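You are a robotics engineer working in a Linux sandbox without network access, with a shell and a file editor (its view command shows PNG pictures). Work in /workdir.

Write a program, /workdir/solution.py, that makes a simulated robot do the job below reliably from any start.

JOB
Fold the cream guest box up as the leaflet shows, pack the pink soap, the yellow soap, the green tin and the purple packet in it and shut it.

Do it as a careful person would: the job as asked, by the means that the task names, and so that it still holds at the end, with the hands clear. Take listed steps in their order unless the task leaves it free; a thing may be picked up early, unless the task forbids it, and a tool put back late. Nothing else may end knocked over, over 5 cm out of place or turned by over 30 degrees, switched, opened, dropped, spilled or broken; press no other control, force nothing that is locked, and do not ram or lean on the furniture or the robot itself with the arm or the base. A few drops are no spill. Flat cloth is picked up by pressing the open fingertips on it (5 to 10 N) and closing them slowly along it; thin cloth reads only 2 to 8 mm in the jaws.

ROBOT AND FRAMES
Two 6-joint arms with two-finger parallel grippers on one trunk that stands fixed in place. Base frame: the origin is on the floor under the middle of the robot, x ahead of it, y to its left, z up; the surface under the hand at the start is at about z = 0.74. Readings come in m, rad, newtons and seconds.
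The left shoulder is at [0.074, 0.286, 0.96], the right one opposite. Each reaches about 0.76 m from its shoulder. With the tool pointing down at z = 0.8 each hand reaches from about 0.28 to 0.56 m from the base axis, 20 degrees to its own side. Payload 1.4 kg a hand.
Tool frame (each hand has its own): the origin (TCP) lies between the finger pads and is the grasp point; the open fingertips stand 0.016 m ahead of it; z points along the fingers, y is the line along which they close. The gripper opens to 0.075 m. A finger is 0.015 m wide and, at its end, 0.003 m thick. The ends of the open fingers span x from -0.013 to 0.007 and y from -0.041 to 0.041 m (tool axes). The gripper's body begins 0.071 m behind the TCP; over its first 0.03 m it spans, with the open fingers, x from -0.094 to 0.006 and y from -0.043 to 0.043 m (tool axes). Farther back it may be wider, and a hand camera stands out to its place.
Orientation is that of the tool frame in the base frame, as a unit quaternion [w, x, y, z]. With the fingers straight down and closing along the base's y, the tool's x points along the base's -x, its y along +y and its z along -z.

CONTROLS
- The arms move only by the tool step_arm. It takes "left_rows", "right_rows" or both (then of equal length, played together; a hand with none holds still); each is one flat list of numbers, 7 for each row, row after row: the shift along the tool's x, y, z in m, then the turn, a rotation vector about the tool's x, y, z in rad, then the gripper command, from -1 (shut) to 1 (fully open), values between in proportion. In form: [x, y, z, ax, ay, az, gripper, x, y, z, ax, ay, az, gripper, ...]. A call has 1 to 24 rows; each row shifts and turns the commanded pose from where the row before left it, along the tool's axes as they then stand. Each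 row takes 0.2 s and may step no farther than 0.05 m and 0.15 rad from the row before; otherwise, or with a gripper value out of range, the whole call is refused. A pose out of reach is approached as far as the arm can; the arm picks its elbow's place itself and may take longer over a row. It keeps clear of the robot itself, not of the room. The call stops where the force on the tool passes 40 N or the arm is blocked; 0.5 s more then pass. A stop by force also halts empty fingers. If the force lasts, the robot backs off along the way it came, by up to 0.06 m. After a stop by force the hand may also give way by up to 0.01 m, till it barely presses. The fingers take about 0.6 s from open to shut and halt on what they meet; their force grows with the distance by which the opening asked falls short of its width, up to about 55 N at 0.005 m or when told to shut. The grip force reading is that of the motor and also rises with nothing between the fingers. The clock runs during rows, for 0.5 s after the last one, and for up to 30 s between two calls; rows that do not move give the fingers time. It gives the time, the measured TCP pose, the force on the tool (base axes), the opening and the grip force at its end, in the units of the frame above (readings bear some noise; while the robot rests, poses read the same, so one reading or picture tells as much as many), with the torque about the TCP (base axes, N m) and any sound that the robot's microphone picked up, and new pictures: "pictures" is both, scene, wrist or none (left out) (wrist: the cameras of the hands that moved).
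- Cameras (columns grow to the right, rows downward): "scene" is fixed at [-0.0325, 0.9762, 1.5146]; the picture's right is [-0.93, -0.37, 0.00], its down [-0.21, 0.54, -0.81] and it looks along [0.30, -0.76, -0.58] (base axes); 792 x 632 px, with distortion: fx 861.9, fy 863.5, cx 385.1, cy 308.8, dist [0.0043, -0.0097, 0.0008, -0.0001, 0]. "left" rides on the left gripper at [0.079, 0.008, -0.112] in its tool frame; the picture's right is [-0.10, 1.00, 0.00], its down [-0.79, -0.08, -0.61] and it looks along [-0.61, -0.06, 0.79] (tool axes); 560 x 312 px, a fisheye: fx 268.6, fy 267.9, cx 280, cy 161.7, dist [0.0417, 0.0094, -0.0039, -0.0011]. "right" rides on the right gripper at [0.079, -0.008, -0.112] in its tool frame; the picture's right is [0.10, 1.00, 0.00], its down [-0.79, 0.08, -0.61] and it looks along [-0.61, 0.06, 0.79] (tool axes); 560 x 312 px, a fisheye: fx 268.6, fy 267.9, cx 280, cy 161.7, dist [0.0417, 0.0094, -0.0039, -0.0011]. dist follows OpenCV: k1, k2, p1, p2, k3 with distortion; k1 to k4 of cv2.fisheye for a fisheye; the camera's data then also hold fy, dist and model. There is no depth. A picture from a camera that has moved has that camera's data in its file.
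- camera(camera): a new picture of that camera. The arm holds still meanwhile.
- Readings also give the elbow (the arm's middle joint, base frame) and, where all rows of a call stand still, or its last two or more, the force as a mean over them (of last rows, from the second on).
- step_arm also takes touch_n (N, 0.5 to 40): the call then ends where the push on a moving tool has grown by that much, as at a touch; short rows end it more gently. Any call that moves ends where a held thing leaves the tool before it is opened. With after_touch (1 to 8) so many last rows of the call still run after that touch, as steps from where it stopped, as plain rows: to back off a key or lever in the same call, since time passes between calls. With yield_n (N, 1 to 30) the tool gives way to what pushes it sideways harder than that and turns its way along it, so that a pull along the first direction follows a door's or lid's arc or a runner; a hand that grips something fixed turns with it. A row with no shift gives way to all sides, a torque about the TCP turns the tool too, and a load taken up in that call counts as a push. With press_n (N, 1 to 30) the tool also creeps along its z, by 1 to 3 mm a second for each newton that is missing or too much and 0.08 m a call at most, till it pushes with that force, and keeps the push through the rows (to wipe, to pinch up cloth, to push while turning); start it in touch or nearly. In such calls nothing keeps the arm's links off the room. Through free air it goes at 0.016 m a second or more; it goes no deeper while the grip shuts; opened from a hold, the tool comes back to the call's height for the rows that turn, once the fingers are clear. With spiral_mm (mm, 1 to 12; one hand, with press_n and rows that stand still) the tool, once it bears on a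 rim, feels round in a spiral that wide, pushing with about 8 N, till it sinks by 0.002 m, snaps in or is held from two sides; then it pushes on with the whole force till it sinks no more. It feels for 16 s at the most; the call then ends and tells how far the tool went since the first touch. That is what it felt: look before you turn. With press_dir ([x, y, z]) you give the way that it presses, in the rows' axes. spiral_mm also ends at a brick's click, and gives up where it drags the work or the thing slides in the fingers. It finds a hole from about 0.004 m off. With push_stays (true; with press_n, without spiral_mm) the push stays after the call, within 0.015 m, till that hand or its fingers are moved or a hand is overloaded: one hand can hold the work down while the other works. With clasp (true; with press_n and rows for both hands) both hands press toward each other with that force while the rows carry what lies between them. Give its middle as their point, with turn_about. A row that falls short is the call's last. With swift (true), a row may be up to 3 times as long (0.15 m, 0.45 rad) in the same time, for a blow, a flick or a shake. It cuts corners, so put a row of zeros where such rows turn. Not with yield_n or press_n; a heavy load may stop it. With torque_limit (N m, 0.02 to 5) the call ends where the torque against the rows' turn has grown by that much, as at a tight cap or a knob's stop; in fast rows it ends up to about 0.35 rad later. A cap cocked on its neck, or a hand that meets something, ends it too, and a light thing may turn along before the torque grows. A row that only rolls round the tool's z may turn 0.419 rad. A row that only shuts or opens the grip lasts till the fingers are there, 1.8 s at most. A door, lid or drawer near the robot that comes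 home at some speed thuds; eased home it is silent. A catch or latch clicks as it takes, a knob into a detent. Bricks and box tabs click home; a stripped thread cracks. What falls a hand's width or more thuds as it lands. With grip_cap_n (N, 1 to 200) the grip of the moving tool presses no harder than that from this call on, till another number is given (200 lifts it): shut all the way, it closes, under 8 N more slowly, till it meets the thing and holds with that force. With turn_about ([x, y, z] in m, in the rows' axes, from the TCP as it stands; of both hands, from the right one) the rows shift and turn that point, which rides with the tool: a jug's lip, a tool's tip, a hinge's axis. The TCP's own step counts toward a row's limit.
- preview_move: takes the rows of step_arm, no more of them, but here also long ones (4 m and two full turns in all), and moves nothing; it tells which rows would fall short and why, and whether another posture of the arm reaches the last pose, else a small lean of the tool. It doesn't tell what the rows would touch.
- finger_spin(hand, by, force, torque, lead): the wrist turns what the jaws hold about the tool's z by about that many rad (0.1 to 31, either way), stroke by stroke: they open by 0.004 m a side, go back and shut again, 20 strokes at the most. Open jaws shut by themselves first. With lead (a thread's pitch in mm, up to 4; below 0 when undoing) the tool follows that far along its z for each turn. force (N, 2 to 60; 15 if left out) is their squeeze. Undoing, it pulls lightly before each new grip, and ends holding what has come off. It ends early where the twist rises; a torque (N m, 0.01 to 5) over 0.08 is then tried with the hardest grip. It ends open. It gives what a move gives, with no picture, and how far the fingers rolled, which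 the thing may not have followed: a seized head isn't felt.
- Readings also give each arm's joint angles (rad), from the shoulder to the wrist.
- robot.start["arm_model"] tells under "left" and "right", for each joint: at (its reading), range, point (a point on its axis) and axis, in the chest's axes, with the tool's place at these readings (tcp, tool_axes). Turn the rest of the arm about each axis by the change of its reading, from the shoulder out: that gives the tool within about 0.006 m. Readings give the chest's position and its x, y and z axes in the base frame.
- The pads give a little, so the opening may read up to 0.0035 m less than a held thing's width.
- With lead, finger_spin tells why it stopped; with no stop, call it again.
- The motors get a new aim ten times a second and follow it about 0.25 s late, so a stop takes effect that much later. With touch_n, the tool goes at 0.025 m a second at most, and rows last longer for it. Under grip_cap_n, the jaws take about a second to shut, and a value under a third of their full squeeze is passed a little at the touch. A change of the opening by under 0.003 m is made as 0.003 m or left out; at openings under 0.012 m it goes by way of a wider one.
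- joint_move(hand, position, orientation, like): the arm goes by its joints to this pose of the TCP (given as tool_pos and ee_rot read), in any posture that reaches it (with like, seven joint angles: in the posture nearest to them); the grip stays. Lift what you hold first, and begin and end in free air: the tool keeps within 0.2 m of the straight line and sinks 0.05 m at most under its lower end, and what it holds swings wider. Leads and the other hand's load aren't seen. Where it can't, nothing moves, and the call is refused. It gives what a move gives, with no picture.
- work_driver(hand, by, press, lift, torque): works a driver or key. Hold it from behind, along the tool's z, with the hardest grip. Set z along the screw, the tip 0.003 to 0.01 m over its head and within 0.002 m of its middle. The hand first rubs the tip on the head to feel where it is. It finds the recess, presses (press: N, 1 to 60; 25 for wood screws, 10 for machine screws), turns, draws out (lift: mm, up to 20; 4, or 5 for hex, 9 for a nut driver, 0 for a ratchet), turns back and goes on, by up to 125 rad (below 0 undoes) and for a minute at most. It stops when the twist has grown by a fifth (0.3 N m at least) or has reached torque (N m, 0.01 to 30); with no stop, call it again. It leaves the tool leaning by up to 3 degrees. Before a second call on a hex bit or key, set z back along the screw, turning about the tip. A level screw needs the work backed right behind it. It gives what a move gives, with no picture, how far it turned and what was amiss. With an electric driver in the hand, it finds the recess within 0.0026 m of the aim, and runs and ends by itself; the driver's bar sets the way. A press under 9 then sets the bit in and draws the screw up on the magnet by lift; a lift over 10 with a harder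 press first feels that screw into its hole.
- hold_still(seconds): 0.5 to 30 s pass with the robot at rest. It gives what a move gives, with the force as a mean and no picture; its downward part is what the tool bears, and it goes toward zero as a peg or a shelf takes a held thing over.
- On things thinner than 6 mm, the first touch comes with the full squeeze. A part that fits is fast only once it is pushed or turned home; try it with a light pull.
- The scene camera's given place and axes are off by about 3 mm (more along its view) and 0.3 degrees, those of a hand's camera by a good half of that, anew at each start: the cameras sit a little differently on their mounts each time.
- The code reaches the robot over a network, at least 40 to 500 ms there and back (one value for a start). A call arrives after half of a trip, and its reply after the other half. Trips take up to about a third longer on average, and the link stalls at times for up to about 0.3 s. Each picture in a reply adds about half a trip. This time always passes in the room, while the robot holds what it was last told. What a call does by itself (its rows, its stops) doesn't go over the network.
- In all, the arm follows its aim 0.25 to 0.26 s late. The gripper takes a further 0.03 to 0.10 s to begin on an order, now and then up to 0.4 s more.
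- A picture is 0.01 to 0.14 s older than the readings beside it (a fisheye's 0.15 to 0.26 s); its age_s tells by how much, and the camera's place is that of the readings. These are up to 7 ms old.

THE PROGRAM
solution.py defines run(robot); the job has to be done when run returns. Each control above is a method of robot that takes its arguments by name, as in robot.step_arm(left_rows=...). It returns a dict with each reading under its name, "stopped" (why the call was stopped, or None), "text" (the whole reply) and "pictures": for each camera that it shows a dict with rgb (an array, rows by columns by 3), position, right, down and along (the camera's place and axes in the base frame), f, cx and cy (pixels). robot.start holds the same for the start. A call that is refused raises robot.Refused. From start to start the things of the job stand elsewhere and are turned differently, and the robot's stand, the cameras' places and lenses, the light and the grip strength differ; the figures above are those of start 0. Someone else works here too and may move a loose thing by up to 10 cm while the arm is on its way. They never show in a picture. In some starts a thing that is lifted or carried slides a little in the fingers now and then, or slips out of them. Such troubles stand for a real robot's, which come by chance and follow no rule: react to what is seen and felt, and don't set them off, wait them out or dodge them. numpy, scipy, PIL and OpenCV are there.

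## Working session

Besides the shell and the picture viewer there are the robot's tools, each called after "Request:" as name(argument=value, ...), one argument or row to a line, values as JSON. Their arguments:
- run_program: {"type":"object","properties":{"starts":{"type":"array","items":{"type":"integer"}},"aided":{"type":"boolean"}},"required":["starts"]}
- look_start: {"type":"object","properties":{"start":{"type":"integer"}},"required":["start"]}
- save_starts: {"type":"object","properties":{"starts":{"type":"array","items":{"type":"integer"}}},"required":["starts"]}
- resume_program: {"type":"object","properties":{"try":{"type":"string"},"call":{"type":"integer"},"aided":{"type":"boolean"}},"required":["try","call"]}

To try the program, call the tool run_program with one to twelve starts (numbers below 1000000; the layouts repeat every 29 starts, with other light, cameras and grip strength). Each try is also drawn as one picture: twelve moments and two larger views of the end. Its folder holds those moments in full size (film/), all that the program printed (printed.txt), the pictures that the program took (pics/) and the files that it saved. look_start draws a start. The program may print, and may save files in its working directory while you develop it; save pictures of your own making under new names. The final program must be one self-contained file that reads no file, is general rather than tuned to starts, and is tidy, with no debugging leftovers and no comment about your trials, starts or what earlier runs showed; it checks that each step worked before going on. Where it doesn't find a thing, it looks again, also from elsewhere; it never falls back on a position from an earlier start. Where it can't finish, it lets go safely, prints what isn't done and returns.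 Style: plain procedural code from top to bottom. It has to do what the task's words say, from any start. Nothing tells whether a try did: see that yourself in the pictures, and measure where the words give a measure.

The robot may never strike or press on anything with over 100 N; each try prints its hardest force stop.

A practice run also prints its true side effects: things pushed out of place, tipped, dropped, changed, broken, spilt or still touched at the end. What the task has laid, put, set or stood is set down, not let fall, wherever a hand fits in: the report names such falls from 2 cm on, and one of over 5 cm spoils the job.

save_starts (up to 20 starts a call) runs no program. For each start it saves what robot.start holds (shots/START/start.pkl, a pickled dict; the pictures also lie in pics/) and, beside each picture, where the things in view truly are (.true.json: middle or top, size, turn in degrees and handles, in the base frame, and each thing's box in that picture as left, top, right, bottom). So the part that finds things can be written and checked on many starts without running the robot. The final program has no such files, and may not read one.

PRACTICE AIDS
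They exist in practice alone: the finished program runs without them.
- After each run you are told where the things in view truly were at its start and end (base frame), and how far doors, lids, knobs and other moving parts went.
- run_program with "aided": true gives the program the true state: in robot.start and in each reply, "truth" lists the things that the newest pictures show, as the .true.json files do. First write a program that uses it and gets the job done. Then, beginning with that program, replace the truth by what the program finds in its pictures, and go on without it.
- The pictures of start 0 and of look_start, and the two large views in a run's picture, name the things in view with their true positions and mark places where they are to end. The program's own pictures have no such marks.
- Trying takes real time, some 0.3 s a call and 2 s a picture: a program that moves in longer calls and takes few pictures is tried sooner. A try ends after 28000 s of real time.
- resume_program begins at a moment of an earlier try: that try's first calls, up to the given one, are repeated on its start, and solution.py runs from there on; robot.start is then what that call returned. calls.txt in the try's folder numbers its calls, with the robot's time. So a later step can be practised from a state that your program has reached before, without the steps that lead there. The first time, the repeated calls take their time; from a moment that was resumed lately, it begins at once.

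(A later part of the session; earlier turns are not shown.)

```bash
cd /workdir && for s in 90 94; do echo "=== $s"; awk '/MARK shut_lid/{f=1} f' runs/067_start$s/log.txt | cut -c1-190 | head -75; done
```

```text
=== 90
1079 MARK shut_lid call 605
1085 . lower_lid r:-0.3,-69.2,31.7 F-0,-0,0 g0.0/41 box1,3,1 
1089 . lower_lid l:0.4,192.7,84.8 F1,1,2 g74.9/0 box1,3,1 
1091 . lower_lid l:0.1,152.8,84.6 F2,1,0 g74.9/0 box1,3,1 BW=48
1096 . lower_lid l:0.2,19.8,82.1 F-0,0,2 g74.9/0 r:0.3,-65.5,32.3 F1,-1,1 g0.0/41 box2,7,1 lbe=90 rbe=90 BW=91 LID=53
1098 . lower_lid l:-0.0,10.0,65.4 F-0,3,2 g74.9/0 r:0.5,-65.6,32.0 F0,-2,0 g0.0/40 box2,7,1 LID=69
1099 . lower_lid r:1.3,-124.4,44.2 F2,1,-2 g0.0/41 box2,7,1 
1100 . tuck_flap l:0.0,9.9,65.5 F0,2,1 g74.9/0 box2,6,1 
1103 LOOK46 377,84,-2 e1.7,1.7,0.6 280/0.59/11  BW=94(91) LID=65(69) fl=49(54)
1110 . tuck_flap r:1.2,-75.9,80.6 F-0,0,0 g0.0/37  
1111 . tuck_flap r:1.0,-72.6,73.1 F-2,-1,0 g0.0/37  
1112 . together l:0.2,5.6,64.7 F-0,0,0 g74.9/0 r:1.7,-57.1,80.1 F-0,-1,-0 g0.0/37  
1114 . together l:0.1,5.3,56.1 F-0,1,0 g74.9/0 r:2.0,-53.2,60.8 F-1,-2,2 g0.0/37 box2,7,1 BW=86 LID=84
1116 . together l:0.2,4.4,50.7 F-1,1,1 g74.9/0 r:1.9,-53.5,53.1 F-0,-1,2 g0.0/37 box2,7,1 LID=87 fl=46
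1118 . together l:0.3,3.7,48.0 F-2,1,1 g74.9/0 r:2.0,-53.7,49.2 F-1,-3,6 g0.0/37 box2,8,1 LID=89 fl=32
1119 . tuck_flap l:0.9,4.2,46.1 F0,1,4 g74.9/0 r:-0.6,-88.7,58.3 F-2,-1,0 g0.0/37 box2,8,1 fl=28
1120 . press_lid l:1.1,2.5,44.5 F-2,0,10 g74.9/0 box2,8,1 BW=89 fl=20
1140 . shut_lid l:2.4,125.7,155.7 F-0,-0,-1 g74.9/0 box2,8,1 lbe=87 BW=52 LID=52 fl=36
1172 LOOK47 378,91,-2 e1.5,0.9,0.8 316/0.58/1 427/0.57/2 655/0.63/7  BW=58(52) LID=47(52) rw=102(90) fl=34(36)
1188 . lower_lid r:-0.4,-68.9,30.6 F0,-1,1 g0.0/36 box2,4,1 rbe=87
1192 . lower_lid l:0.7,110.7,95.0 F-0,1,1 g74.9/0 box2,4,1 
1193 . lower_lid l:-0.7,70.9,96.2 F2,1,-1 g74.9/0 box2,4,1 BW=58
1196 . lower_lid l:-1.1,23.2,83.3 F1,0,1 g74.9/0 r:-0.5,-68.8,30.0 F-1,-1,0 g0.0/38 box2,4,1 lbe=93 BW=78 LID=64 lw=90
1198 . lower_lid l:-1.0,8.1,63.1 F1,-0,1 g74.9/0 r:-0.5,-67.8,30.3 F1,-1,1 g0.0/37 box2,5,1 lbe=89 rbe=89 BW=85 LID=78
1199 . lower_lid r:0.5,-124.0,42.3 F0,-1,1 g0.0/37 box2,5,1 
1200 . tuck_flap l:-1.2,8.1,63.0 F0,1,0 g74.9/0 box2,5,1 
1204 LOOK48 380,101,-2 e0.7,-5.1,0.8 261/0.50/12 171/0.22/1  BW=84(85) LID=81(78) fl=24(36)
1215 . tuck_flap r:0.4,-71.3,77.6 F-0,-0,0 g0.0/41 box1,-5,1 
1216 . tuck_flap r:0.2,-71.0,71.3 F1,-0,2 g0.0/41 box1,-5,1 fl=43
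1218 . together l:-2.3,2.7,64.8 F-1,-0,-0 g74.9/0 r:2.4,-50.9,89.9 F1,0,-0 g0.0/41 box1,-5,1 LID=76
1219 . together l:-2.5,1.4,65.3 F3,-0,0 g74.9/0 r:6.4,-42.0,92.6 F-0,-1,1 g0.0/40 box1,-5,1 
1221 . together l:1.4,-0.0,58.5 F2,1,1 g74.9/0 r:4.2,-30.7,67.5 F-2,-1,0 g0.0/41 box1,-5,1 LID=81
1223 . together l:-0.4,-0.4,51.9 F-2,1,1 g74.9/0 r:4.9,-30.9,58.0 F-0,-1,1 g0.0/41 box1,-5,1 LID=85
1224 . together l:-0.7,-1.0,47.2 F-1,1,1 g74.9/0 r:4.5,-31.0,50.5 F-0,-1,4 g0.0/41 box1,-5,1 BW=86 LID=89 fl=32
1226 . tuck_flap l:-0.3,-0.5,45.7 F-0,-0,3 g74.9/0 r:-2.0,-89.7,57.7 F-2,-2,-0 g0.0/41 box1,-5,1 BW=89 LID=87 fl=28
1227 . press_lid l:-0.3,-1.4,44.4 F-1,1,8 g74.9/0 box1,-5,1 fl=22
1246 . shut_lid l:1.0,121.8,154.1 F-2,-0,-1 g74.9/0 box1,-5,1 lbe=87 BW=52 LID=53 fl=36
1254 LOOK49 378,93,-2 e2.0,2.5,0.9 365/0.65/5  BW=51(52) LID=55(53) rw=102(90) fl=24(36)
1266 . lower_lid r:-1.5,-68.7,30.9 F-0,-2,0 g0.0/38 box2,4,1 rbe=87
1270 . lower_lid l:0.2,114.9,92.0 F-0,0,1 g74.9/0 box2,4,1 
1271 . lower_lid l:0.4,75.1,93.1 F1,1,-0 g74.9/0 box2,4,1 BW=56
1274 . lower_lid l:-0.4,28.9,84.4 F0,0,1 g74.9/0 r:-1.1,-68.6,30.2 F-1,-1,1 g0.0/39 box2,4,1 lbe=93 BW=76 LID=64 lw=88
1276 . lower_lid l:-0.6,9.7,65.0 F0,1,1 g74.9/0 r:-0.8,-68.2,29.8 F1,-1,1 g0.0/38 box2,4,1 lbe=89 rbe=89 BW=86 LID=74
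1278 . lower_lid r:-1.5,-124.9,42.6 F1,1,-1 g0.0/38 box2,4,1 
1279 . tuck_flap l:-0.5,9.7,65.0 F0,1,1 g74.9/0 box2,4,1 
1282 LOOK50 380,98,-1 e0.2,-0.7,0.2 288/0.60/6  BW=86(86) LID=75(75) fl=44(36)
1288 . tuck_flap r:-1.8,-69.4,81.0 F1,1,0 g0.0/41  
1290 . tuck_flap r:-1.5,-68.4,73.0 F-0,-2,1 g0.0/41  LID=77 fl=44
1291 . together l:-1.8,5.0,63.5 F0,0,1 g74.9/0 r:1.0,-49.1,82.9 F-4,-4,-1 g0.0/41  
1293 . together l:-2.3,2.3,55.8 F-1,0,-0 g74.9/0 r:3.3,-37.7,64.2 F-0,-1,1 g0.0/41  LID=84
1295 . together l:-0.1,1.3,50.9 F-4,0,2 g74.9/0 r:2.6,-38.0,54.6 F-2,-1,2 g0.0/41  LID=88 fl=41
1297 . together l:-0.1,0.3,46.7 F-2,-0,1 g74.9/0 r:2.7,-38.5,50.0 F0,-2,4 g0.0/41  LID=90 fl=25
1298 . tuck_flap l:0.4,0.6,45.6 F-1,0,3 g74.9/0 r:-2.1,-87.3,59.2 F2,2,-0 g0.0/41  BW=88
1299 . press_lid l:0.4,0.2,43.6 F-1,0,11 g74.9/0  fl=12
1319 . shut_lid l:1.1,122.4,153.0 F-0,1,-1 g74.9/0 box1,3,0 lbe=87 BW=52 LID=54 fl=28
1327 LOOK51 377,97,-2 e3.9,4.1,0.6 344/0.63/5  BW=54(52) LID=54(54) rw=102(90) fl=27(28)
1327 PRINT not done: shutting it (the lid does not stay shut)
1341 END cpu 157 rbe=87
=== 94
1042 MARK shut_lid call 635
1048 . lower_lid r:1.7,-69.8,32.5 F-1,-0,1 g0.0/43 box0,3,-0 
1052 . lower_lid l:-0.7,201.4,86.0 F-1,0,1 g74.8/0 box0,3,-0 
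1053 . lower_lid l:-0.8,162.0,87.0 F3,1,0 g74.8/0 box0,3,-0 
1058 . lower_lid l:0.4,21.3,85.7 F-2,0,2 g75.1/0 r:1.7,-65.6,34.5 F-2,-2,0 g0.0/43 box0,8,-0 lbe=90 rbe=90 BW=91 LID=48
1060 . lower_lid l:0.4,9.8,71.0 F0,0,2 g75.1/0 r:2.2,-66.4,34.1 F-1,-0,1 g0.0/43 box0,8,-0 LID=63
1061 . lower_lid r:1.2,-125.8,46.2 F2,1,-1 g0.0/43 box0,8,-0 
1062 . tuck_flap l:0.4,9.8,71.0 F0,1,2 g75.1/0 box0,8,-0 
1065 LOOK48 371,82,-1 e1.0,3.5,0.0 430/0.71/12  rbe=83(90) BW=92(91) LID=61(63) rw=102(90) fl=54(53)
1071 . tuck_flap r:-0.3,-72.4,91.9 F0,0,-0 g0.0/46 box1,4,0 
1072 . tuck_flap r:-0.2,-69.2,84.8 F-0,-0,0 g0.0/45 box1,4,0 
1074 . together l:-0.2,6.0,69.7 F-3,0,1 g75.1/0 r:-0.3,-62.8,77.5 F-0,-2,-1 g0.0/45 box1,4,0 BW=89 LID=66 fl=66
1074 . together l:-0.3,6.3,69.4 F-1,1,1 g75.1/0 r:0.6,-57.9,78.4 F-1,-2,0 g0.0/45 box1,4,0 BW=87 LID=68 fl=69
1076 . together l:-0.5,6.8,69.1 F1,1,1 g74.8/0 r:1.3,-53.1,76.9 F-0,-3,2 g0.0/45 box1,5,0 BW=85 LID=71 fl=74
1077 . together l:0.2,6.0,61.9 F-1,2,2 g75.1/0 r:2.3,-51.5,62.8 F-0,-3,3 g0.0/45 box2,7,0 LID=78 fl=80
1078 . together l:-0.2,5.6,57.9 F-1,2,2 g74.8/0 r:2.1,-51.7,55.8 F-1,-4,3 g0.0/45 box2,8,0 LID=80
1080 . together l:-0.2,5.4,57.8 F-2,3,7 g74.8/0 r:1.8,-52.7,51.9 F-1,-5,5 g0.0/45 box2,8,0 
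1080 PRINT tuck_flap was stopped: the lid flap does not go in
1083 . let_go r:-6.9,-73.7,81.7 F1,1,-1 g14.0/0 box2,8,0 
1084 . tuck_flap l:-0.5,10.4,67.4 F1,-0,0 g75.1/0 box2,8,0 LID=73 fl=54
1087 LOOK49 370,88,-1 e2.6,2.0,-0.3 367/0.67/15  rbe=83(89) BW=89(84) LID=68(73) rw=102(90) fl=56(54)
1092 . tuck_flap r:1.0,-72.1,84.2 F2,2,1 g0.0/45 box3,2,-0 
1094 . tuck_flap r:0.9,-67.3,77.9 F-2,-2,0 g0.0/45 box3,2,-0 
1095 . together l:0.0,7.5,68.2 F1,0,1 g75.1/0 r:3.7,-55.6,80.2 F-0,-1,1 g0.0/46 box3,5,-0 fl=56
1096 . together l:-0.7,6.8,68.3 F0,1,0 g75.1/0 r:4.4,-51.6,80.8 F-0,-2,1 g0.0/45 box3,5,1 fl=59
1098 . together l:0.0,8.3,59.0 F-1,2,-0 g75.1/0 r:3.7,-50.4,62.3 F0,-3,2 g0.0/45 box3,10,-0 LID=80 fl=67
1099 . together l:-0.1,8.0,54.8 F-1,3,2 g74.8/0 r:3.1,-50.9,55.2 F-0,-2,3 g0.0/45 box2,11,-0 LID=83 fl=65
1100 . together l:0.0,7.8,54.5 F-0,4,6 g74.8/0 r:3.2,-50.7,54.7 F-0,-6,9 g0.0/45 box2,11,-0 
1102 . tuck_flap l:0.2,6.8,47.7 F-0,0,1 g75.1/0 r:-0.2,-90.7,61.1 F1,2,1 g0.0/46 box2,11,-0 BW=87 LID=87 fl=43
1103 . press_lid l:0.3,4.9,43.8 F-2,2,10 g75.1/0 box2,11,-0 BW=89 fl=26
1122 . shut_lid l:0.6,132.5,154.6 F-1,-0,-1 g74.8/0 box1,12,-0 rbe=87 BW=52 LID=52 fl=41
1130 LOOK50 371,95,-1 e0.9,4.5,-0.2 419/0.67/12  BW=59(52) LID=44(52) rw=102(90) fl=40(41)
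1141 . lower_lid r:-0.6,-69.4,31.7 F-1,-0,0 g0.0/44 box1,5,-0 lbe=87
1145 . lower_lid l:-0.0,117.4,98.4 F0,1,0 g74.8/0 box1,5,-0 
1146 . lower_lid l:-1.1,76.5,99.8 F-2,-0,-0 g74.8/0 box1,5,-0 
1149 . lower_lid l:-1.5,20.2,83.8 F-0,1,1 g75.1/0 r:0.1,-68.7,32.3 F0,-2,0 g0.0/44 box1,5,-0 lbe=90 BW=78 LID=65
1150 . lower_lid l:-1.1,9.7,67.0 F0,1,2 g75.1/0 r:0.7,-68.2,32.4 F1,-0,2 g0.0/43 box2,6,-0 lbe=89 rbe=89 BW=84 LID=73
1152 . lower_lid r:-0.5,-125.3,45.3 F1,1,-2 g0.0/44 box2,6,-0 
1153 . tuck_flap l:-1.1,9.8,66.9 F1,0,0 g74.8/0 box2,5,-0 
1156 LOOK51 371,97,-0 e1.9,2.3,-0.8 419/0.69/18  rbe=83(89) BW=86(84) LID=71(73) rw=102(90) fl=41(41)
1161 . tuck_flap r:0.4,-70.5,89.3 F0,-0,-1 g0.0/45 box2,2,-1 
1162 . tuck_flap r:-0.3,-68.8,81.7 F-0,-1,0 g0.0/45 box2,2,-1 
1164 . together l:-1.0,7.2,66.1 F1,-1,0 g75.1/1 r:2.6,-52.3,85.4 F-1,-1,-0 g0.0/45 box2,3,-1 
1166 . together l:-0.3,7.2,57.5 F-1,1,1 g75.1/0 r:3.1,-50.8,61.6 F0,-2,1 g0.0/45 box2,9,-1 BW=85 LID=83 fl=50
1167 . together l:-0.7,7.2,52.2 F-1,1,-1 g75.1/0 r:3.2,-50.3,51.9 F1,-2,2 g0.0/45 box2,11,-1 LID=87
1168 . together l:-0.7,6.8,47.5 F-1,1,1 g75.1/0 r:3.2,-50.1,48.8 F-1,-4,4 g0.0/45 box2,12,-1 LID=88 fl=40
1170 . tuck_flap l:-0.6,6.7,45.8 F-2,1,3 g75.1/1 r:0.1,-89.5,61.1 F2,2,-0 g0.0/45 box2,12,-1 fl=35
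1171 . press_lid l:-0.3,5.2,43.6 F-1,1,8 g75.1/0 box2,12,-1 BW=89 fl=22
1190 . shut_lid l:-0.5,132.1,154.4 F2,-1,-0 g74.8/0 box2,12,-1 BW=52 LID=53 fl=39
1198 LOOK52 372,105,-1 e0.8,4.3,-0.6 393/0.52/1 434/0.68/9  BW=57(52) LID=47(53) rw=102(90) fl=37(39)
1218 . lower_lid r:0.2,-68.9,31.9 F-1,-0,2 g0.0/40 box1,4,-1 lbe=87 rbe=87
1222 . lower_lid l:-0.5,116.3,98.6 F-1,-0,1 g74.8/0 box1,4,-1 
1223 . lower_lid l:-0.4,76.1,98.9 F0,0,-0 g74.8/0 box1,4,-1 
1226 . lower_lid l:-1.8,29.3,89.4 F-2,3,4 g74.8/0 r:0.1,-68.1,31.3 F-0,-2,2 g0.0/42 box1,4,0 lbe=97 BW=72 LID=63 lw=88
1228 . lower_lid l:-2.0,9.8,67.6 F-0,1,1 g75.1/0 r:0.2,-68.2,31.2 F-1,-1,1 g0.0/41 box1,4,-1 lbe=89 BW=84 LID=73
1229 . lower_lid r:0.2,-124.0,45.4 F2,2,-1 g0.0/42 box1,4,-1 
1230 . tuck_flap l:-1.9,9.9,67.5 F0,0,1 g75.1/0 box1,4,-1 rbe=89
1233 LOOK53 371,107,-1 e2.0,2.7,-0.7 417/0.69/15  rbe=83(89) BW=89(84) LID=67(73) rw=102(90) fl=36(39)
1238 . tuck_flap r:-0.1,-71.7,94.0 F-0,-1,0 g0.0/43 box2,3,-1 
1240 . tuck_flap r:-0.7,-69.1,86.4 F1,1,0 g0.0/44 box2,3,-1 
1241 . together l:-1.0,7.5,66.5 F1,-0,0 g75.1/0 r:2.5,-54.2,87.9 F-2,-2,1 g0.0/43 box2,3,-1 
1243 . together l:-0.6,7.2,58.0 F-2,1,0 g75.1/0 r:2.6,-51.2,61.4 F-2,-3,1 g0.0/43 box2,9,-1 BW=85 LID=82 fl=48
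1244 . together l:-1.0,6.3,52.3 F1,0,-1 g75.1/0 r:2.6,-51.9,51.4 F0,-2,2 g0.0/43 box2,11,0 LID=87
1246 . together l:-1.1,6.2,47.6 F-1,1,1 g74.8/0 r:3.0,-51.4,48.6 F0,-2,4 g0.0/44 box2,11,0 fl=41
1247 . tuck_flap l:-0.7,6.2,46.2 F-0,0,4 g75.1/0 r:0.2,-89.7,61.0 F2,2,-1 g0.0/43 box2,11,0 LID=88 fl=36
1248 . press_lid l:-0.6,4.9,42.8 F-2,0,8 g75.1/0 box2,11,0 BW=89 fl=17
1267 . shut_lid l:-0.8,131.2,155.2 F-2,-0,-1 g74.8/0 box2,12,0 lbe=87 BW=52 LID=53 fl=34
1275 LOOK54 374,116,-0 e-0.9,3.0,0.2 340/0.53/3 435/0.70/3  BW=58(52) LID=47(53) rw=102(90) fl=35(34)
1275 PRINT not done: shutting it (the lid does not stay shut)
1297 END cpu 161 rbe=87
```

```bash
cd /workdir && for s in 96 109; do echo "=== $s"; awk '/MARK shut_lid/{f=1} f' runs/067_start$s/log.txt | cut -c1-170 | head -60; done; for s in 97 100; do echo "=== $s"; awk '/MARK shut_lid/{f=1} f' runs/067_start$s/log.txt | cut -c1-170 | head -26; done
```

```text
=== 96
1129 MARK shut_lid call 668
1135 . lower_lid r:-0.5,-70.3,29.8 F-1,-1,0 g0.0/36  
1139 . lower_lid l:-0.3,197.2,83.7 F0,0,2 g74.9/0  
1141 . lower_lid l:-0.0,158.0,84.3 F3,1,-1 g74.9/0  
1146 . lower_lid l:-1.6,20.0,81.9 F-0,0,1 g74.9/0 r:-0.2,-65.9,30.5 F-1,-1,0 g0.0/37 box1,5,0 lbe=90 rbe=90 BW=91 LID=51
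1147 . lower_lid l:-1.8,9.6,65.5 F2,2,1 g74.8/0 r:0.1,-66.5,30.3 F-0,0,-1 g0.0/37 box1,5,0 LID=68
1148 . lower_lid r:-1.2,-124.5,43.5 F1,1,-1 g0.0/36 box1,5,0 
1149 . tuck_flap l:-1.9,9.6,65.3 F-0,2,2 g74.9/0 box1,5,0 
1153 LOOK49 373,81,-5 e-0.7,0.6,0.3 277/0.67/15  BW=93(91) LID=65(68) rw=97(90) fl=59(54)
1158 . tuck_flap r:-0.6,-73.9,79.0 F-0,-1,0 g0.0/35  
1160 . tuck_flap r:-0.3,-70.2,73.7 F-0,-1,0 g0.0/35  fl=56
1161 . together l:-2.7,6.9,65.7 F1,-0,1 g74.9/0 r:-0.4,-61.9,74.9 F-1,-3,-0 g0.0/35  BW=89 LID=70 fl=64
1162 . together l:-3.5,7.4,65.6 F-0,1,1 g74.8/0 r:-0.4,-58.4,74.1 F-0,-3,1 g0.0/36  BW=86 LID=73 fl=67
1163 . together l:-2.8,7.0,66.0 F-1,1,1 g74.8/0 r:-0.8,-52.9,72.6 F-1,-3,0 g0.0/35 box1,5,0 BW=84 LID=75 fl=70
1165 . together l:-1.7,5.6,60.0 F-1,2,1 g75.0/1 r:-0.1,-51.8,59.7 F0,-4,2 g0.0/36 box1,7,0 LID=80 fl=82
1166 . together l:-1.2,5.2,58.5 F0,6,7 g74.6/0 r:0.0,-52.3,56.5 F0,-4,4 g0.0/35 box1,7,0 
1168 . together l:-1.3,5.0,58.0 F-1,6,6 g74.6/0 r:0.3,-53.8,52.6 F-1,-5,6 g0.0/35 box1,7,0 
1168 PRINT tuck_flap was stopped: the lid flap does not go in
1171 . let_go r:-7.0,-74.5,80.2 F1,2,-0 g14.0/0 box1,6,-1 BW=86 fl=86
1172 . tuck_flap l:-1.6,6.2,65.1 F-2,0,0 g74.9/0 box1,4,-1 BW=84 LID=76 fl=55
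1175 LOOK50 375,85,-6 e-1.0,-0.7,0.6 281/0.71/10  BW=90(84) LID=69(76) fl=63(55)
1180 . tuck_flap r:-0.6,-73.1,74.3 F-2,-2,-1 g0.0/39  
1182 . tuck_flap r:-0.2,-69.1,68.9 F-2,-2,-0 g0.0/39  fl=56
1183 . together l:-2.9,5.1,66.3 F-1,0,1 g74.9/0 r:0.2,-59.2,74.1 F-1,-2,0 g0.0/39 box-0,2,1 fl=60
1184 . together l:-3.2,4.9,66.5 F-1,1,1 g74.9/0 r:-0.5,-55.8,73.9 F-0,-4,0 g0.0/39 box-0,2,1 fl=67
1185 . together l:-3.2,4.9,66.6 F-0,2,1 g74.9/0 r:-0.5,-53.0,72.7 F0,-4,1 g0.0/39 box-0,3,1 fl=76
1187 . together l:-0.9,5.7,59.9 F-1,2,2 g75.0/0 r:0.0,-51.5,59.9 F-0,-3,2 g0.0/40 box1,7,1 LID=80 fl=82
1188 . together l:-0.7,5.2,58.3 F-1,5,7 g74.6/0 r:0.3,-51.7,56.7 F-0,-3,6 g0.0/39 box1,7,1 
1190 . together l:-1.0,4.9,57.7 F-1,6,10 g74.6/0 r:0.7,-52.9,52.9 F-2,-5,5 g0.0/39 box1,7,1 
1190 PRINT tuck_flap was stopped: the lid flap does not go in
1193 . let_go r:-7.6,-72.4,80.1 F-0,0,-1 g14.0/0 box2,4,-0 LID=83 fl=90
1194 . tuck_flap l:-3.3,8.3,62.0 F-0,0,0 g74.9/0 box2,4,-0 
1207 LOOK51 375,79,-8 e0.5,10.0,1.2 196/0.45/6 195/0.45/6 265/0.46/7 261/0.45/7  BW=100(85) LID=65(83) fl=103(90)
1218 . tuck_flap r:-0.3,-71.5,49.8 F1,-1,-0 g0.0/34 box1,10,1 
1220 . tuck_flap r:-0.0,-63.4,49.0 F-1,-1,-0 g0.0/34 box1,10,1 
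1222 . together l:-2.1,6.0,63.8 F-1,1,-0 g74.9/0 r:3.1,-46.6,74.7 F0,0,-1 g0.0/35 box0,5,0 
1223 . together l:-0.7,3.9,56.7 F-1,1,0 g74.9/1 r:2.2,-48.3,65.5 F-1,-1,2 g0.0/35 box0,5,0 
1224 . together l:-1.0,2.4,50.9 F0,1,-0 g74.9/0 r:1.8,-50.1,52.9 F-0,-1,2 g0.0/35 box0,5,0 BW=86 LID=89 lw=98
1226 . together l:-1.6,0.9,45.8 F-1,-0,-1 g74.9/0 r:2.0,-50.9,44.1 F0,-1,2 g0.0/35 box0,5,0 LID=92 fl=87
1227 . tuck_flap l:-1.4,3.9,41.2 F-1,1,3 g74.9/0 r:-2.1,-89.7,57.8 F3,2,-1 g0.0/35 box0,5,0 
1228 . press_lid l:-1.0,4.1,36.3 F0,1,6 g74.9/1 box0,5,0 LS=90 LID=96 fl=84
1248 . shut_lid l:-1.2,128.8,146.2 F0,-0,-0 g74.9/0 box0,5,0 
1255 LOOK52 377,88,-8 e-0.3,-4.8,0.6 250/0.52/3 249/0.52/3  BW=96(87) LID=86(96) fl=40(83)
1255 PRINT the box is folded, packed and shut
1278 END cpu 141 
=== 109
1332 MARK shut_lid call 684
1338 . lower_lid r:-0.4,-70.4,31.4 F-1,-0,1 g0.0/36 box0,4,-0 
1343 . lower_lid l:-2.8,199.0,85.8 F-2,-0,0 g75.0/0 box0,4,-0 
1344 . lower_lid l:-1.4,158.2,86.3 F2,2,0 g75.0/0 box0,4,-0 BW=47
1350 . lower_lid l:-1.9,20.5,83.3 F0,1,2 g75.0/0 r:0.2,-66.2,33.5 F-0,-2,1 g0.0/37 box0,8,-0 lbe=90 rbe=90 BW=91 LID=52
1351 . lower_lid l:-1.9,10.5,66.5 F0,0,2 g75.0/0 r:0.5,-66.6,33.3 F-1,0,-0 g0.0/37 box0,8,-0 LID=68
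1353 . lower_lid r:-0.9,-126.2,44.5 F-1,-0,0 g0.0/37 box0,8,-0 
1354 . tuck_flap l:-1.9,10.5,66.6 F-0,1,2 g75.0/0 box0,8,-0 
1358 LOOK52 377,83,-1 e-2.6,1.0,-0.6 380/0.69/3  BW=91(91) LID=67(68) rw=101(90) fl=60(55)
1365 . tuck_flap r:-0.1,-73.1,79.1 F-1,-1,-1 g0.0/40 box-3,1,-1 
1367 . tuck_flap r:-0.3,-70.2,74.9 F-0,-2,0 g0.0/40 box-3,1,-1 fl=60
1368 . together l:-3.5,7.5,66.2 F-0,-1,1 g75.0/0 r:0.6,-60.8,76.9 F-0,-2,1 g0.0/40 box-2,4,-1 BW=86 LID=74 fl=63
1369 . together l:-3.9,7.4,66.3 F-2,1,1 g75.0/0 r:1.2,-54.0,77.9 F-2,-3,1 g0.0/40 box-2,6,-1 BW=84 LID=76
1371 . together l:-3.5,7.9,66.1 F-1,1,1 g75.0/0 r:1.6,-51.7,76.3 F-2,-4,2 g0.0/40 box-1,7,-1 fl=71
1372 . together l:-2.9,7.3,59.0 F-1,3,2 g75.0/0 r:2.2,-53.2,63.1 F-0,-3,3 g0.0/40 box-1,8,-1 LID=81 fl=75
1374 . together l:-2.7,6.9,58.5 F-1,4,4 g74.7/0 r:2.1,-52.8,62.5 F-1,-5,8 g0.0/40 box-1,8,-1 
1376 . together l:-2.6,6.7,58.3 F-1,7,8 g74.7/0 r:2.2,-52.7,61.7 F-1,-8,12 g0.0/40 box-1,8,-1 
1376 PRINT tuck_flap was stopped: the lid flap does not go in
1379 . let_go r:-7.1,-74.7,82.7 F1,2,-1 g14.0/0 box-2,7,-1 BW=91 LID=77 fl=55
1381 . tuck_flap l:-2.1,8.7,65.8 F-0,-1,1 g75.0/0 box-2,6,-1 BW=86 LID=74
1383 LOOK53 379,88,-1 e-3.3,0.4,-0.4 326/0.64/12  BW=79(86) LID=83(74) rw=101(90) fl=59(55)
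1390 . tuck_flap r:0.8,-70.6,70.7 F-1,-1,2 g0.0/36 box-3,0,-0 BW=85 LID=76
1392 . tuck_flap r:0.8,-68.2,65.1 F-0,-2,1 g0.0/36 box-3,0,-0 fl=66
1394 . together l:-3.8,8.4,67.1 F0,1,1 g75.0/0 r:0.2,-56.0,73.9 F-1,-2,0 g0.0/36 box-2,6,-0 fl=70
1395 . together l:-3.9,8.4,67.1 F-1,2,-0 g75.0/0 r:-0.2,-53.3,73.8 F-1,-3,0 g0.0/36 box-2,7,-0 fl=74
1396 . together l:-2.9,9.8,67.5 F0,2,0 g75.0/0 r:1.1,-49.1,72.6 F-1,-6,1 g0.0/36 box-1,9,-0 fl=84
1398 . together l:-2.9,9.9,67.4 F-1,4,2 g75.0/0 r:1.1,-45.5,71.8 F-0,-5,0 g0.0/36 box-1,9,-0 fl=97
1399 . together l:-3.0,9.9,67.3 F-0,5,1 g75.0/0 r:1.0,-43.6,71.1 F-1,-7,1 g0.0/36 box-1,9,-0 fl=104
1400 . together l:-2.9,9.9,67.5 F-1,7,2 g75.0/0 r:1.0,-42.6,71.2 F1,-5,-1 g0.0/36 box-1,9,-0 fl=107
1402 . together l:-2.1,9.0,61.8 F-0,6,5 g75.0/0 r:1.3,-42.2,61.3 F1,-5,-0 g0.0/36 box-0,10,-0 LID=79 fl=114
1403 . together l:-2.2,8.1,56.3 F-1,5,4 g75.0/0 r:1.3,-43.8,52.0 F-1,-5,0 g0.0/37 box-0,11,-0 LID=83 lw=90 fl=110
1405 . together l:-2.2,7.6,49.1 F-1,4,3 g75.0/0 r:1.7,-44.8,39.0 F-1,-5,1 g0.0/36 box-0,12,-0 LID=88 fl=104
1407 . tuck_flap l:-4.1,2.4,44.3 F-2,-0,2 g75.0/0 r:2.5,-90.9,61.6 F3,1,0 g0.0/37 box-5,-3,-1 BW=86 LID=91 fl=88
1409 . press_lid l:-4.2,1.5,37.7 F-1,0,6 g75.0/0 box-5,-3,-1 LID=96 fl=84
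1428 . shut_lid l:-4.7,127.5,147.6 F-1,1,-0 g75.0/0 box-5,-3,-1 
1472 LOOK54 376,92,-2 e-2.2,-6.1,0.1 251/0.44/1 250/0.46/2 386/0.57/0 520/0.53/0 496/0.50/0  BW=94(87) LID=95(96) lw=96(90) rw=101(90) fl=76(83)
1472 PRINT the box is folded, packed and shut
1505 END cpu 180 
=== 97
1301 MARK shut_lid call 705
1307 . lower_lid r:1.1,-70.7,31.5 F-1,-2,0 g0.0/34  
1312 . lower_lid l:-0.7,195.1,86.6 F0,-0,1 g75.0/0 box0,2,0 
1313 . lower_lid l:0.4,156.5,87.0 F2,1,-0 g75.0/0 box0,2,0 BW=47
1318 . lower_lid l:-0.0,20.8,84.5 F0,1,2 g75.0/0 r:1.7,-67.0,32.8 F-1,-2,2 g0.0/34 box1,5,0 lbe=90 rbe=90 BW=91 LID=50
1319 . lower_lid l:-0.4,10.2,67.6 F1,1,2 g75.0/0 r:2.1,-67.4,32.7 F-0,-2,0 g0.0/35 box1,5,0 LID=66
1321 . lower_lid r:1.5,-124.9,43.9 F1,1,-2 g0.0/34 box1,5,0 
1322 . tuck_flap l:-0.4,10.2,67.7 F0,1,2 g75.0/0 box1,5,0 
1326 LOOK52 371,79,-2 e0.7,0.0,-0.2 327/0.65/11  BW=98(91) LID=58(66) fl=61(54)
1332 . tuck_flap r:1.7,-78.1,83.6 F-1,-0,0 g0.0/34  
1334 . tuck_flap r:1.6,-72.9,77.8 F0,0,0 g0.0/35  
1335 . together l:-0.2,5.9,67.0 F1,-0,0 g75.0/0 r:3.3,-64.2,77.8 F-1,-2,1 g0.0/35  BW=89 LID=69 fl=59
1336 . together l:-1.1,5.1,67.1 F0,-1,1 g75.0/0 r:4.0,-56.8,78.7 F-1,-3,-0 g0.0/35  BW=86 LID=73
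1338 . together l:-0.3,5.6,59.0 F-1,1,0 g75.0/0 r:5.4,-55.0,62.8 F1,-2,2 g0.0/35 box1,5,-0 LID=82 fl=61
1340 . together l:-0.3,4.8,53.6 F-1,0,2 g75.0/0 r:4.8,-55.4,54.1 F-0,-3,2 g0.0/35 box0,7,-0 LID=85 fl=55
1341 . together l:-0.0,4.3,49.4 F-1,2,1 g75.0/0 r:5.0,-55.9,49.1 F-0,-3,5 g0.0/35 box0,7,-0 LID=88 fl=41
1342 . tuck_flap l:0.4,3.6,47.6 F-1,0,4 g75.0/0 r:0.6,-91.7,58.5 F3,3,-1 g0.0/35 box0,7,-0 BW=88 fl=37
1344 . press_lid l:0.4,2.2,44.9 F-1,1,10 g75.0/0 box0,7,-0 BW=90 fl=22
1363 . shut_lid l:1.3,126.3,155.5 F-0,0,-0 g75.0/0 box0,8,-0 lbe=87 BW=52 LID=52 fl=38
1372 LOOK53 372,84,-2 e-0.5,2.7,0.1 365/0.69/4  BW=61(52) LID=42(52) rw=98(89) fl=33(38)
1384 . lower_lid r:0.7,-69.4,31.1 F-1,-2,1 g0.0/39 box-1,3,0 rbe=87
1388 . lower_lid l:-0.7,113.3,98.1 F3,1,0 g75.0/0 box-1,3,0 
1389 . lower_lid l:-0.1,74.0,99.1 F0,0,-0 g75.0/0 box-1,3,0 BW=55
1392 . lower_lid l:-0.9,19.6,83.0 F-0,1,1 g75.0/0 r:1.2,-67.6,31.9 F-1,-2,0 g0.0/39 box0,5,0 rbe=88 BW=79 LID=66
1394 . lower_lid l:-0.9,8.3,66.9 F-0,-0,2 g75.0/0 r:2.0,-67.5,31.8 F-1,-1,1 g0.0/39 box0,5,0 lbe=89 BW=84 LID=76
1395 . lower_lid r:1.9,-125.1,44.4 F1,2,-1 g0.0/39 box0,5,0 
=== 100
1376 MARK shut_lid call 714
1383 . lower_lid r:-0.8,-67.8,32.5 F-1,-0,1 g0.0/43 box-2,4,-1 
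1387 . lower_lid l:-1.9,191.1,84.6 F-0,-0,0 g74.8/0 box-2,4,-1 
1389 . lower_lid l:-0.7,154.2,86.2 F2,2,-0 g74.8/0 box-2,4,-1 BW=47
1394 . lower_lid l:-0.2,20.5,83.4 F-1,2,2 g75.1/1 r:-1.2,-65.1,32.4 F-1,-2,-0 g0.0/43 box-2,7,-1 lbe=90 rbe=90 BW=91 LID=51
1396 . lower_lid l:-0.1,9.3,65.0 F-2,2,2 g75.1/0 r:-0.4,-65.9,32.4 F-1,-2,0 g0.0/43 box-2,7,-1 LID=69
1397 . lower_lid r:-3.0,-124.8,42.9 F1,0,-1 g0.0/43 box-2,7,-1 
1398 . tuck_flap l:-0.0,9.3,64.9 F1,0,2 g74.8/0 box-2,7,-1 
1402 LOOK54 373,80,0 e0.7,4.0,-0.6 287/0.67/16  BW=91(91) LID=69(69) rw=102(92) fl=60(55)
1409 . tuck_flap r:-1.0,-75.5,75.4 F-2,-1,1 g0.0/45 box1,4,-1 
1410 . tuck_flap r:-1.7,-69.1,69.5 F-1,-1,1 g0.0/45 box1,4,-1 
1412 . together l:1.3,4.9,65.2 F4,-0,-1 g74.8/0 r:-0.7,-55.2,77.8 F-1,-2,-0 g0.0/45 box1,3,-1 
1414 . together l:0.3,3.7,56.9 F0,-0,1 g75.1/1 r:-0.4,-53.2,59.9 F-0,-2,2 g0.0/46 box1,5,-1 BW=86 LID=83
1415 . together l:-0.3,3.2,51.3 F-1,1,0 g74.8/0 r:-0.3,-53.1,51.5 F-0,-2,2 g0.0/45 box1,6,-1 LID=87 fl=47
1417 . together l:-0.4,2.6,48.3 F-1,1,2 g74.8/0 r:-0.4,-53.0,47.4 F-1,-2,4 g0.0/45 box1,7,-1 LID=89 fl=33
1419 . tuck_flap l:0.3,2.6,47.4 F-0,1,5 g75.1/0 r:0.0,-90.2,60.8 F0,1,1 g0.0/45 box1,7,-1 fl=31
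1420 . press_lid l:0.3,-0.1,46.1 F-0,1,9 g75.1/1 box1,7,-1 BW=91 LID=86 fl=24
1440 . shut_lid l:0.4,121.9,157.1 F1,-0,-1 g74.8/0 box1,7,-1 lbe=88 BW=52 LID=51 fl=41
1448 LOOK55 374,85,0 e0.3,2.7,-0.5 446/0.71/20  BW=51(52) LID=53(51) rw=102(92) fl=38(41)
1461 . lower_lid r:-3.1,-69.4,30.9 F-1,-1,1 g0.0/43 box0,3,-1 rbe=88
1465 . lower_lid l:-1.0,117.8,94.3 F-1,0,0 g74.8/0 box0,3,-1 
1467 . lower_lid l:-1.2,77.5,94.6 F1,1,0 g74.8/0 box0,3,-1 BW=54
1470 . lower_lid l:-0.2,26.4,83.9 F-2,1,0 g74.8/0 r:-2.6,-69.0,30.5 F-0,-1,0 g0.0/44 box0,3,-1 BW=76 LID=64
1472 . lower_lid l:-0.4,8.4,64.6 F0,1,1 g74.8/0 r:-2.9,-69.1,30.7 F-1,-1,1 g0.0/43 box0,3,-1 lbe=89 rbe=89 BW=84 LID=76
1473 . lower_lid r:-2.6,-127.4,43.7 F1,1,-1 g0.0/43 box0,3,-1 
1474 . tuck_flap l:-0.4,8.4,64.6 F-1,1,1 g74.8/0 box0,3,-1 
```

```bash
cd /workdir && for s in 90 88 91; do echo "=== $s"; awk '/MARK fold_front/{f=1} /MARK fold_lid/{f=0} f' runs/067_start$s/log.txt | awk '/raise_fro/{g=1} g' | cut -c1-200 | head -52; done
```

```text
=== 90
562 . raise_fro r:-2.0,-124.2,42.6 F-0,-2,4 g1.7/53  WT=48 IW=18
564 . raise_fro r:-1.8,-104.5,46.8 F2,3,2 g1.7/53  FW=7 WT=74
566 . raise_fro r:-3.5,-78.7,78.5 F0,-4,-0 g1.7/53  FW=70 WT=25 IW=1
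568 . raise_fro r:-1.1,-100.5,68.6 F3,4,-1 g1.7/53  FW=41 WT=43 IW=7
569 . raise_fro r:0.1,-98.6,88.1 F-3,-4,-1 g19.7/0  FW=33 WT=37
572 LOOK23 374,147,-0 e2.4,-0.6,-0.1 661/0.73/33  FW=30(33) WT=37(37) IW=11(6)
580 . push_fron r:-10.9,-123.3,54.6 F-1,-1,0 g41.5/0 box2,-1,-0 
583 . push_fron r:-8.4,-40.7,40.3 F-0,-2,7 g45.1/1 box2,-1,-0 LS=88 RS=88 lfe=97 rfe=94 FW=91 WT=84 IW=16
585 . press_inn r:-8.1,-43.4,32.4 F0,0,6 g42.2/1 box2,-1,-0 LS=91 RS=90 lfe=94 rfe=92 WT=98 IW=20
587 . press_inn r:-7.4,-45.8,28.6 F-1,1,8 g39.6/1 box2,-1,-0 IW=29
588 . press_inn r:-8.5,-48.9,14.2 F0,1,5 g36.7/2 box2,-1,-0 lfe=91 rfe=90 IW=54
590 . lock_fron r:-10.8,-55.5,14.8 F0,-1,1 g30.0/2 box2,-1,-0 lfe=90 IW=46
590    !! s ['stopped in row 3 (right hand): the held thing left the tool']
595 . lock_fron r:-9.5,-58.5,16.2 F-1,-2,2 g20.4/3 box3,1,1 LS=88 RS=88 FW=88 WT=81 IW=77
596 . lock_fron r:-9.5,-59.4,16.4 F1,1,0 g18.0/2 box3,1,1 WT=84 IW=79
597 . lock_fron r:-8.7,-60.2,16.3 F0,-1,3 g15.6/14 box3,1,1 FW=90 WT=77 IW=89
599 . lock_fron r:-8.9,-61.4,16.5 F0,-0,4 g12.7/21 box3,1,1 WT=71 IW=100
600 . lock_fron r:-8.7,-63.6,16.5 F1,1,0 g8.6/36 box3,2,1 WT=69 IW=111
602 . lock_fron r:-8.5,-63.8,16.5 F-0,2,1 g8.6/36 box3,2,1 
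604 . lock_fron r:-12.1,-63.1,5.0 F-0,-1,14 g11.3/9 box3,2,1 IW=106
606 . lock_fron r:-12.4,-64.1,5.5 F0,2,12 g8.4/42 box3,2,1 IW=110
608 . lock_fron r:-12.1,-63.5,5.1 F0,-0,15 g10.6/0 box3,2,1 WT=72 IW=108
610 . lock_fron r:-11.1,-66.3,4.8 F-1,-0,1 g30.5/0 box3,2,1 WT=74 IW=104
612 . lock_fron r:-8.2,-63.9,84.6 F2,2,-1 g30.5/0 box3,2,1 
614 LOOK24 377,149,0 e0.6,0.3,0.8 524/0.70/13  FW=87(90) WT=85(75) IW=88(103)
622 . unpin l:-22.2,6.9,6.4 F2,1,6 g13.4/0  
625 . unpin l:-23.2,11.2,18.6 F1,1,-0 g16.1/0  IW=103
=== 88
558 . raise_fro r:-0.1,-118.1,36.3 F-1,-3,3 g2.8/12  WT=47 IW=15
560 . raise_fro r:1.2,-102.3,39.6 F-1,-3,2 g2.6/12  WT=77 IW=13
562 . raise_fro r:0.3,-77.5,70.6 F1,-4,-1 g2.8/13  FW=69 WT=27 IW=-3
564 . raise_fro r:2.5,-97.3,61.1 F-0,0,-2 g2.6/12  FW=44 WT=42 IW=3
565 . raise_fro r:2.2,-100.6,88.3 F-1,-1,-1 g19.6/0  FW=33 WT=38
567 LOOK23 369,140,0 e-0.6,-0.2,-0.3 584/0.66/13  FW=31(33) WT=27(38) IW=18(1)
575 . push_fron r:-10.8,-123.6,52.9 F1,-1,1 g42.0/0  
579 . push_fron r:-8.9,-37.1,39.2 F1,-1,5 g45.4/2  LS=89 lfe=97 rfe=92 FW=89 WT=90 IW=10
580 . press_inn r:-8.4,-40.2,32.1 F-2,-2,8 g42.6/2  LS=91 RS=90 lfe=93 rfe=90 WT=98 IW=16
581 . press_inn r:-8.2,-44.0,25.5 F-1,-1,7 g39.8/1  lfe=92 IW=35
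583 . press_inn r:-7.7,-49.1,18.7 F2,2,6 g34.4/1  lfe=90 IW=55
583    !! s ['right hand OOR: row 3 (row 3: the arm would meet the other arm; short by 0.012 m and 0.035 rad)']
584 . lock_fron r:-8.6,-54.8,17.6 F-1,-2,4 g30.4/1  LS=90 FW=88 WT=96 IW=43
586 . lock_fron r:-7.5,-58.9,17.6 F0,0,3 g21.2/5  FW=90 IW=54
587 . lock_fron r:-7.6,-60.0,17.9 F-0,0,6 g18.8/11  WT=94 IW=62
589 . lock_fron r:-7.5,-60.5,17.9 F0,0,6 g16.8/30  WT=87 IW=73
590 . lock_fron r:-7.6,-61.4,17.9 F-1,-1,6 g14.8/53  LS=88 RS=88 WT=79 IW=86
592 . lock_fron r:-7.6,-61.5,17.9 F-0,-1,6 g14.4/52  WT=77 IW=88
593 . lock_fron r:-7.6,-61.8,17.9 F-0,-1,5 g13.8/51  WT=75 IW=92
596 . lock_fron r:-8.7,-61.8,18.3 F1,0,20 g12.6/29  WT=72 IW=97
597 . lock_fron r:-8.9,-64.0,18.5 F1,4,16 g8.6/52  WT=69 IW=111
597    !! s ['stopped in row 4 (right hand): the force on the tool passed its limit at 61 N (the readings are from after the stop)']
601 PRINT lock_front was stopped: stopped in row 4 (right hand): the force on the tool passed its limit at 61 N (the readings are from after the stop)
601    !! s ['stopped in row 9 (left hand): the force on the tool passed its limit at 40 N (the readings are from after the stop)']
606 PRINT not done: folding the box, packing it, shutting it (stopped in row 9 (left hand): the force on the tool passed its limit at 40 N (the readings are from after the stop))
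610 . let_go l:-24.6,35.5,49.4 F-1,1,-1 g14.0/0  lfe=89 FW=84 WT=63 IW=70
616 . let_go r:-31.1,-59.8,70.8 F0,1,0 g46.4/0 box0,10,-1 LS=84 rfe=88 FW=52 WT=56 IW=60
621 END cpu 57 
=== 91
626 . raise_fro r:-0.7,-117.1,33.3 F-1,-3,2 g2.5/17  FW=13 WT=47 IW=14
627 . raise_fro r:-1.1,-105.4,34.9 F-2,-4,-0 g2.5/17  WT=74
630 . raise_fro r:-1.6,-79.3,64.4 F1,-6,-3 g2.7/17  FW=74 WT=21 IW=-4
632 . raise_fro r:0.1,-98.0,56.5 F2,4,-3 g2.5/17  FW=48 WT=39 IW=3
633 . raise_fro r:0.1,-100.9,86.1 F0,-1,-1 g19.5/0  FW=36 WT=37
636 LOOK25 383,142,-1 e1.0,1.0,0.3 569/0.72/12  FW=34(36) WT=30(37) IW=15(3)
644 . push_fron r:-11.4,-121.7,56.9 F-0,-0,1 g41.6/0  
648 . push_fron r:-11.2,-38.3,39.6 F-0,-1,8 g44.9/1  LS=88 RS=89 lfe=95 rfe=96 FW=90 WT=86 IW=12
649 . press_inn r:-10.0,-42.0,30.4 F0,2,6 g42.1/2  LS=91 RS=91 lfe=94 rfe=94 WT=98 IW=19
651 . press_inn r:-10.8,-45.5,24.8 F-2,-2,7 g39.3/1  IW=34
652 . press_inn r:-10.9,-50.1,17.8 F1,1,6 g34.4/2  lfe=92 rfe=92 IW=53
652    !! s ['right hand OOR: row 3 (row 3: the arm would meet the other arm; short by 0.013 m and 0.052 rad)']
654 . lock_fron r:-11.0,-57.3,17.6 F0,-2,2 g29.3/2  lfe=90 rfe=90 WT=96 IW=44
654    !! s ['stopped in row 2 (right hand): the held thing left the tool']
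659 . lock_fron r:-10.0,-59.2,19.2 F-1,0,3 g21.3/5  IW=53
661 . lock_fron r:-10.1,-60.1,19.4 F-1,-2,5 g18.3/12  WT=94 IW=61
662 . lock_fron r:-10.2,-60.4,19.5 F-0,-2,4 g17.4/33  LS=89 RS=89 WT=90 IW=67
664 . lock_fron r:-10.7,-61.0,19.7 F-0,-2,5 g16.2/57  WT=85 IW=74
665 . lock_fron r:-10.6,-61.0,19.8 F-2,-2,6 g16.0/58  IW=76
665 PRINT lock_front was stopped: the double wall did not close
668 . let_go r:-27.3,-65.4,56.8 F-1,1,-0 g29.8/0  LS=85 RS=84 lfe=87 rfe=87 FW=52 WT=56 IW=40
681 LOOK26 383,142,-0 e1.1,0.9,0.3 459/0.65/2 562/0.69/28  FW=51(52) WT=37(56) IW=58(40)
693 . push_fron r:-11.3,-69.8,23.8 F-1,-6,1 g72.2/1  lfe=90 rfe=90 FW=88
693    !! s ['right hand OOR: row 14 (row 14: the arm would meet the other arm; short by 0.004 m and 0.052 rad)']
697 . push_fron r:-12.4,-66.9,25.9 F2,1,2 g31.9/2  RS=86 lfe=95 rfe=95 FW=91 WT=68 IW=59
699 . lock_fron r:-11.3,-55.0,26.3 F-1,-2,1 g30.5/1  LS=86 lfe=90 rfe=90 FW=87 WT=73
700 . lock_fron r:-11.0,-58.4,25.7 F2,-0,1 g21.1/4  LS=88 RS=88 lfe=92 rfe=92 FW=90 WT=80 IW=64
700    !! s ['stopped in row 3 (right hand): the held thing left the tool']
705 . lock_fron r:-11.6,-61.0,25.3 F-3,-3,4 g16.2/4  lfe=91 rfe=90 WT=90 IW=66
707 . lock_fron r:-10.9,-61.7,25.2 F-1,-2,6 g14.8/12  WT=87 IW=72
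708 . lock_fron r:-10.8,-61.9,25.2 F-1,-2,7 g13.9/57  lfe=93 rfe=93 WT=84 IW=76
710 . lock_fron r:-10.6,-62.0,25.3 F-0,-3,7 g13.9/57  
711 . lock_fron r:-10.6,-62.0,25.3 F-2,-3,8 g13.7/57  IW=78
714 . lock_fron r:-11.3,-60.6,26.3 F-2,-2,21 g13.6/35  WT=82 IW=79
716 . lock_fron r:-11.0,-60.8,26.2 F-3,-4,22 g13.4/57  
718 . lock_fron r:-11.1,-60.9,26.4 F-3,-5,26 g13.4/34  IW=81
718    !! s ['stopped in row 2 (right hand): the force on the tool passed its limit at 81 N (the readings are from after the stop)']
721 PRINT lock_front was stopped: stopped in row 2 (right hand): the force on the tool passed its limit at 81 N (the readings are from after the stop)
724 . let_go r:-17.5,-56.7,21.5 F4,4,-10 g37.9/11 box-1,-2,-3 lfe=88 rfe=88 FW=80 WT=57 IW=70 BW=3
726    !! s ['stopped in row 1 (left hand): the force on the tool passed its limit at 68 N (the readings are from after the stop)']
729 PRINT not done: folding the box, packing it, shutting it (stopped in row 1 (left hand): the force on the tool passed its limit at 68 N (the readings are from after the stop))
732 . let_go l:-21.3,34.1,49.5 F0,-0,-1 g14.0/0 box-1,4,-3 LS=85 RS=84 FW=48 WT=55 IW=46 BW=0
732    !! s ['left hand OOR: row 4 (row 4: the arm would meet the other arm; short by 0.008 m and 0.0 rad)']
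740 . let_go r:-33.9,-54.4,93.6 F0,1,-0 g70.6/0 box-1,4,-3 
745 END cpu 68 
```

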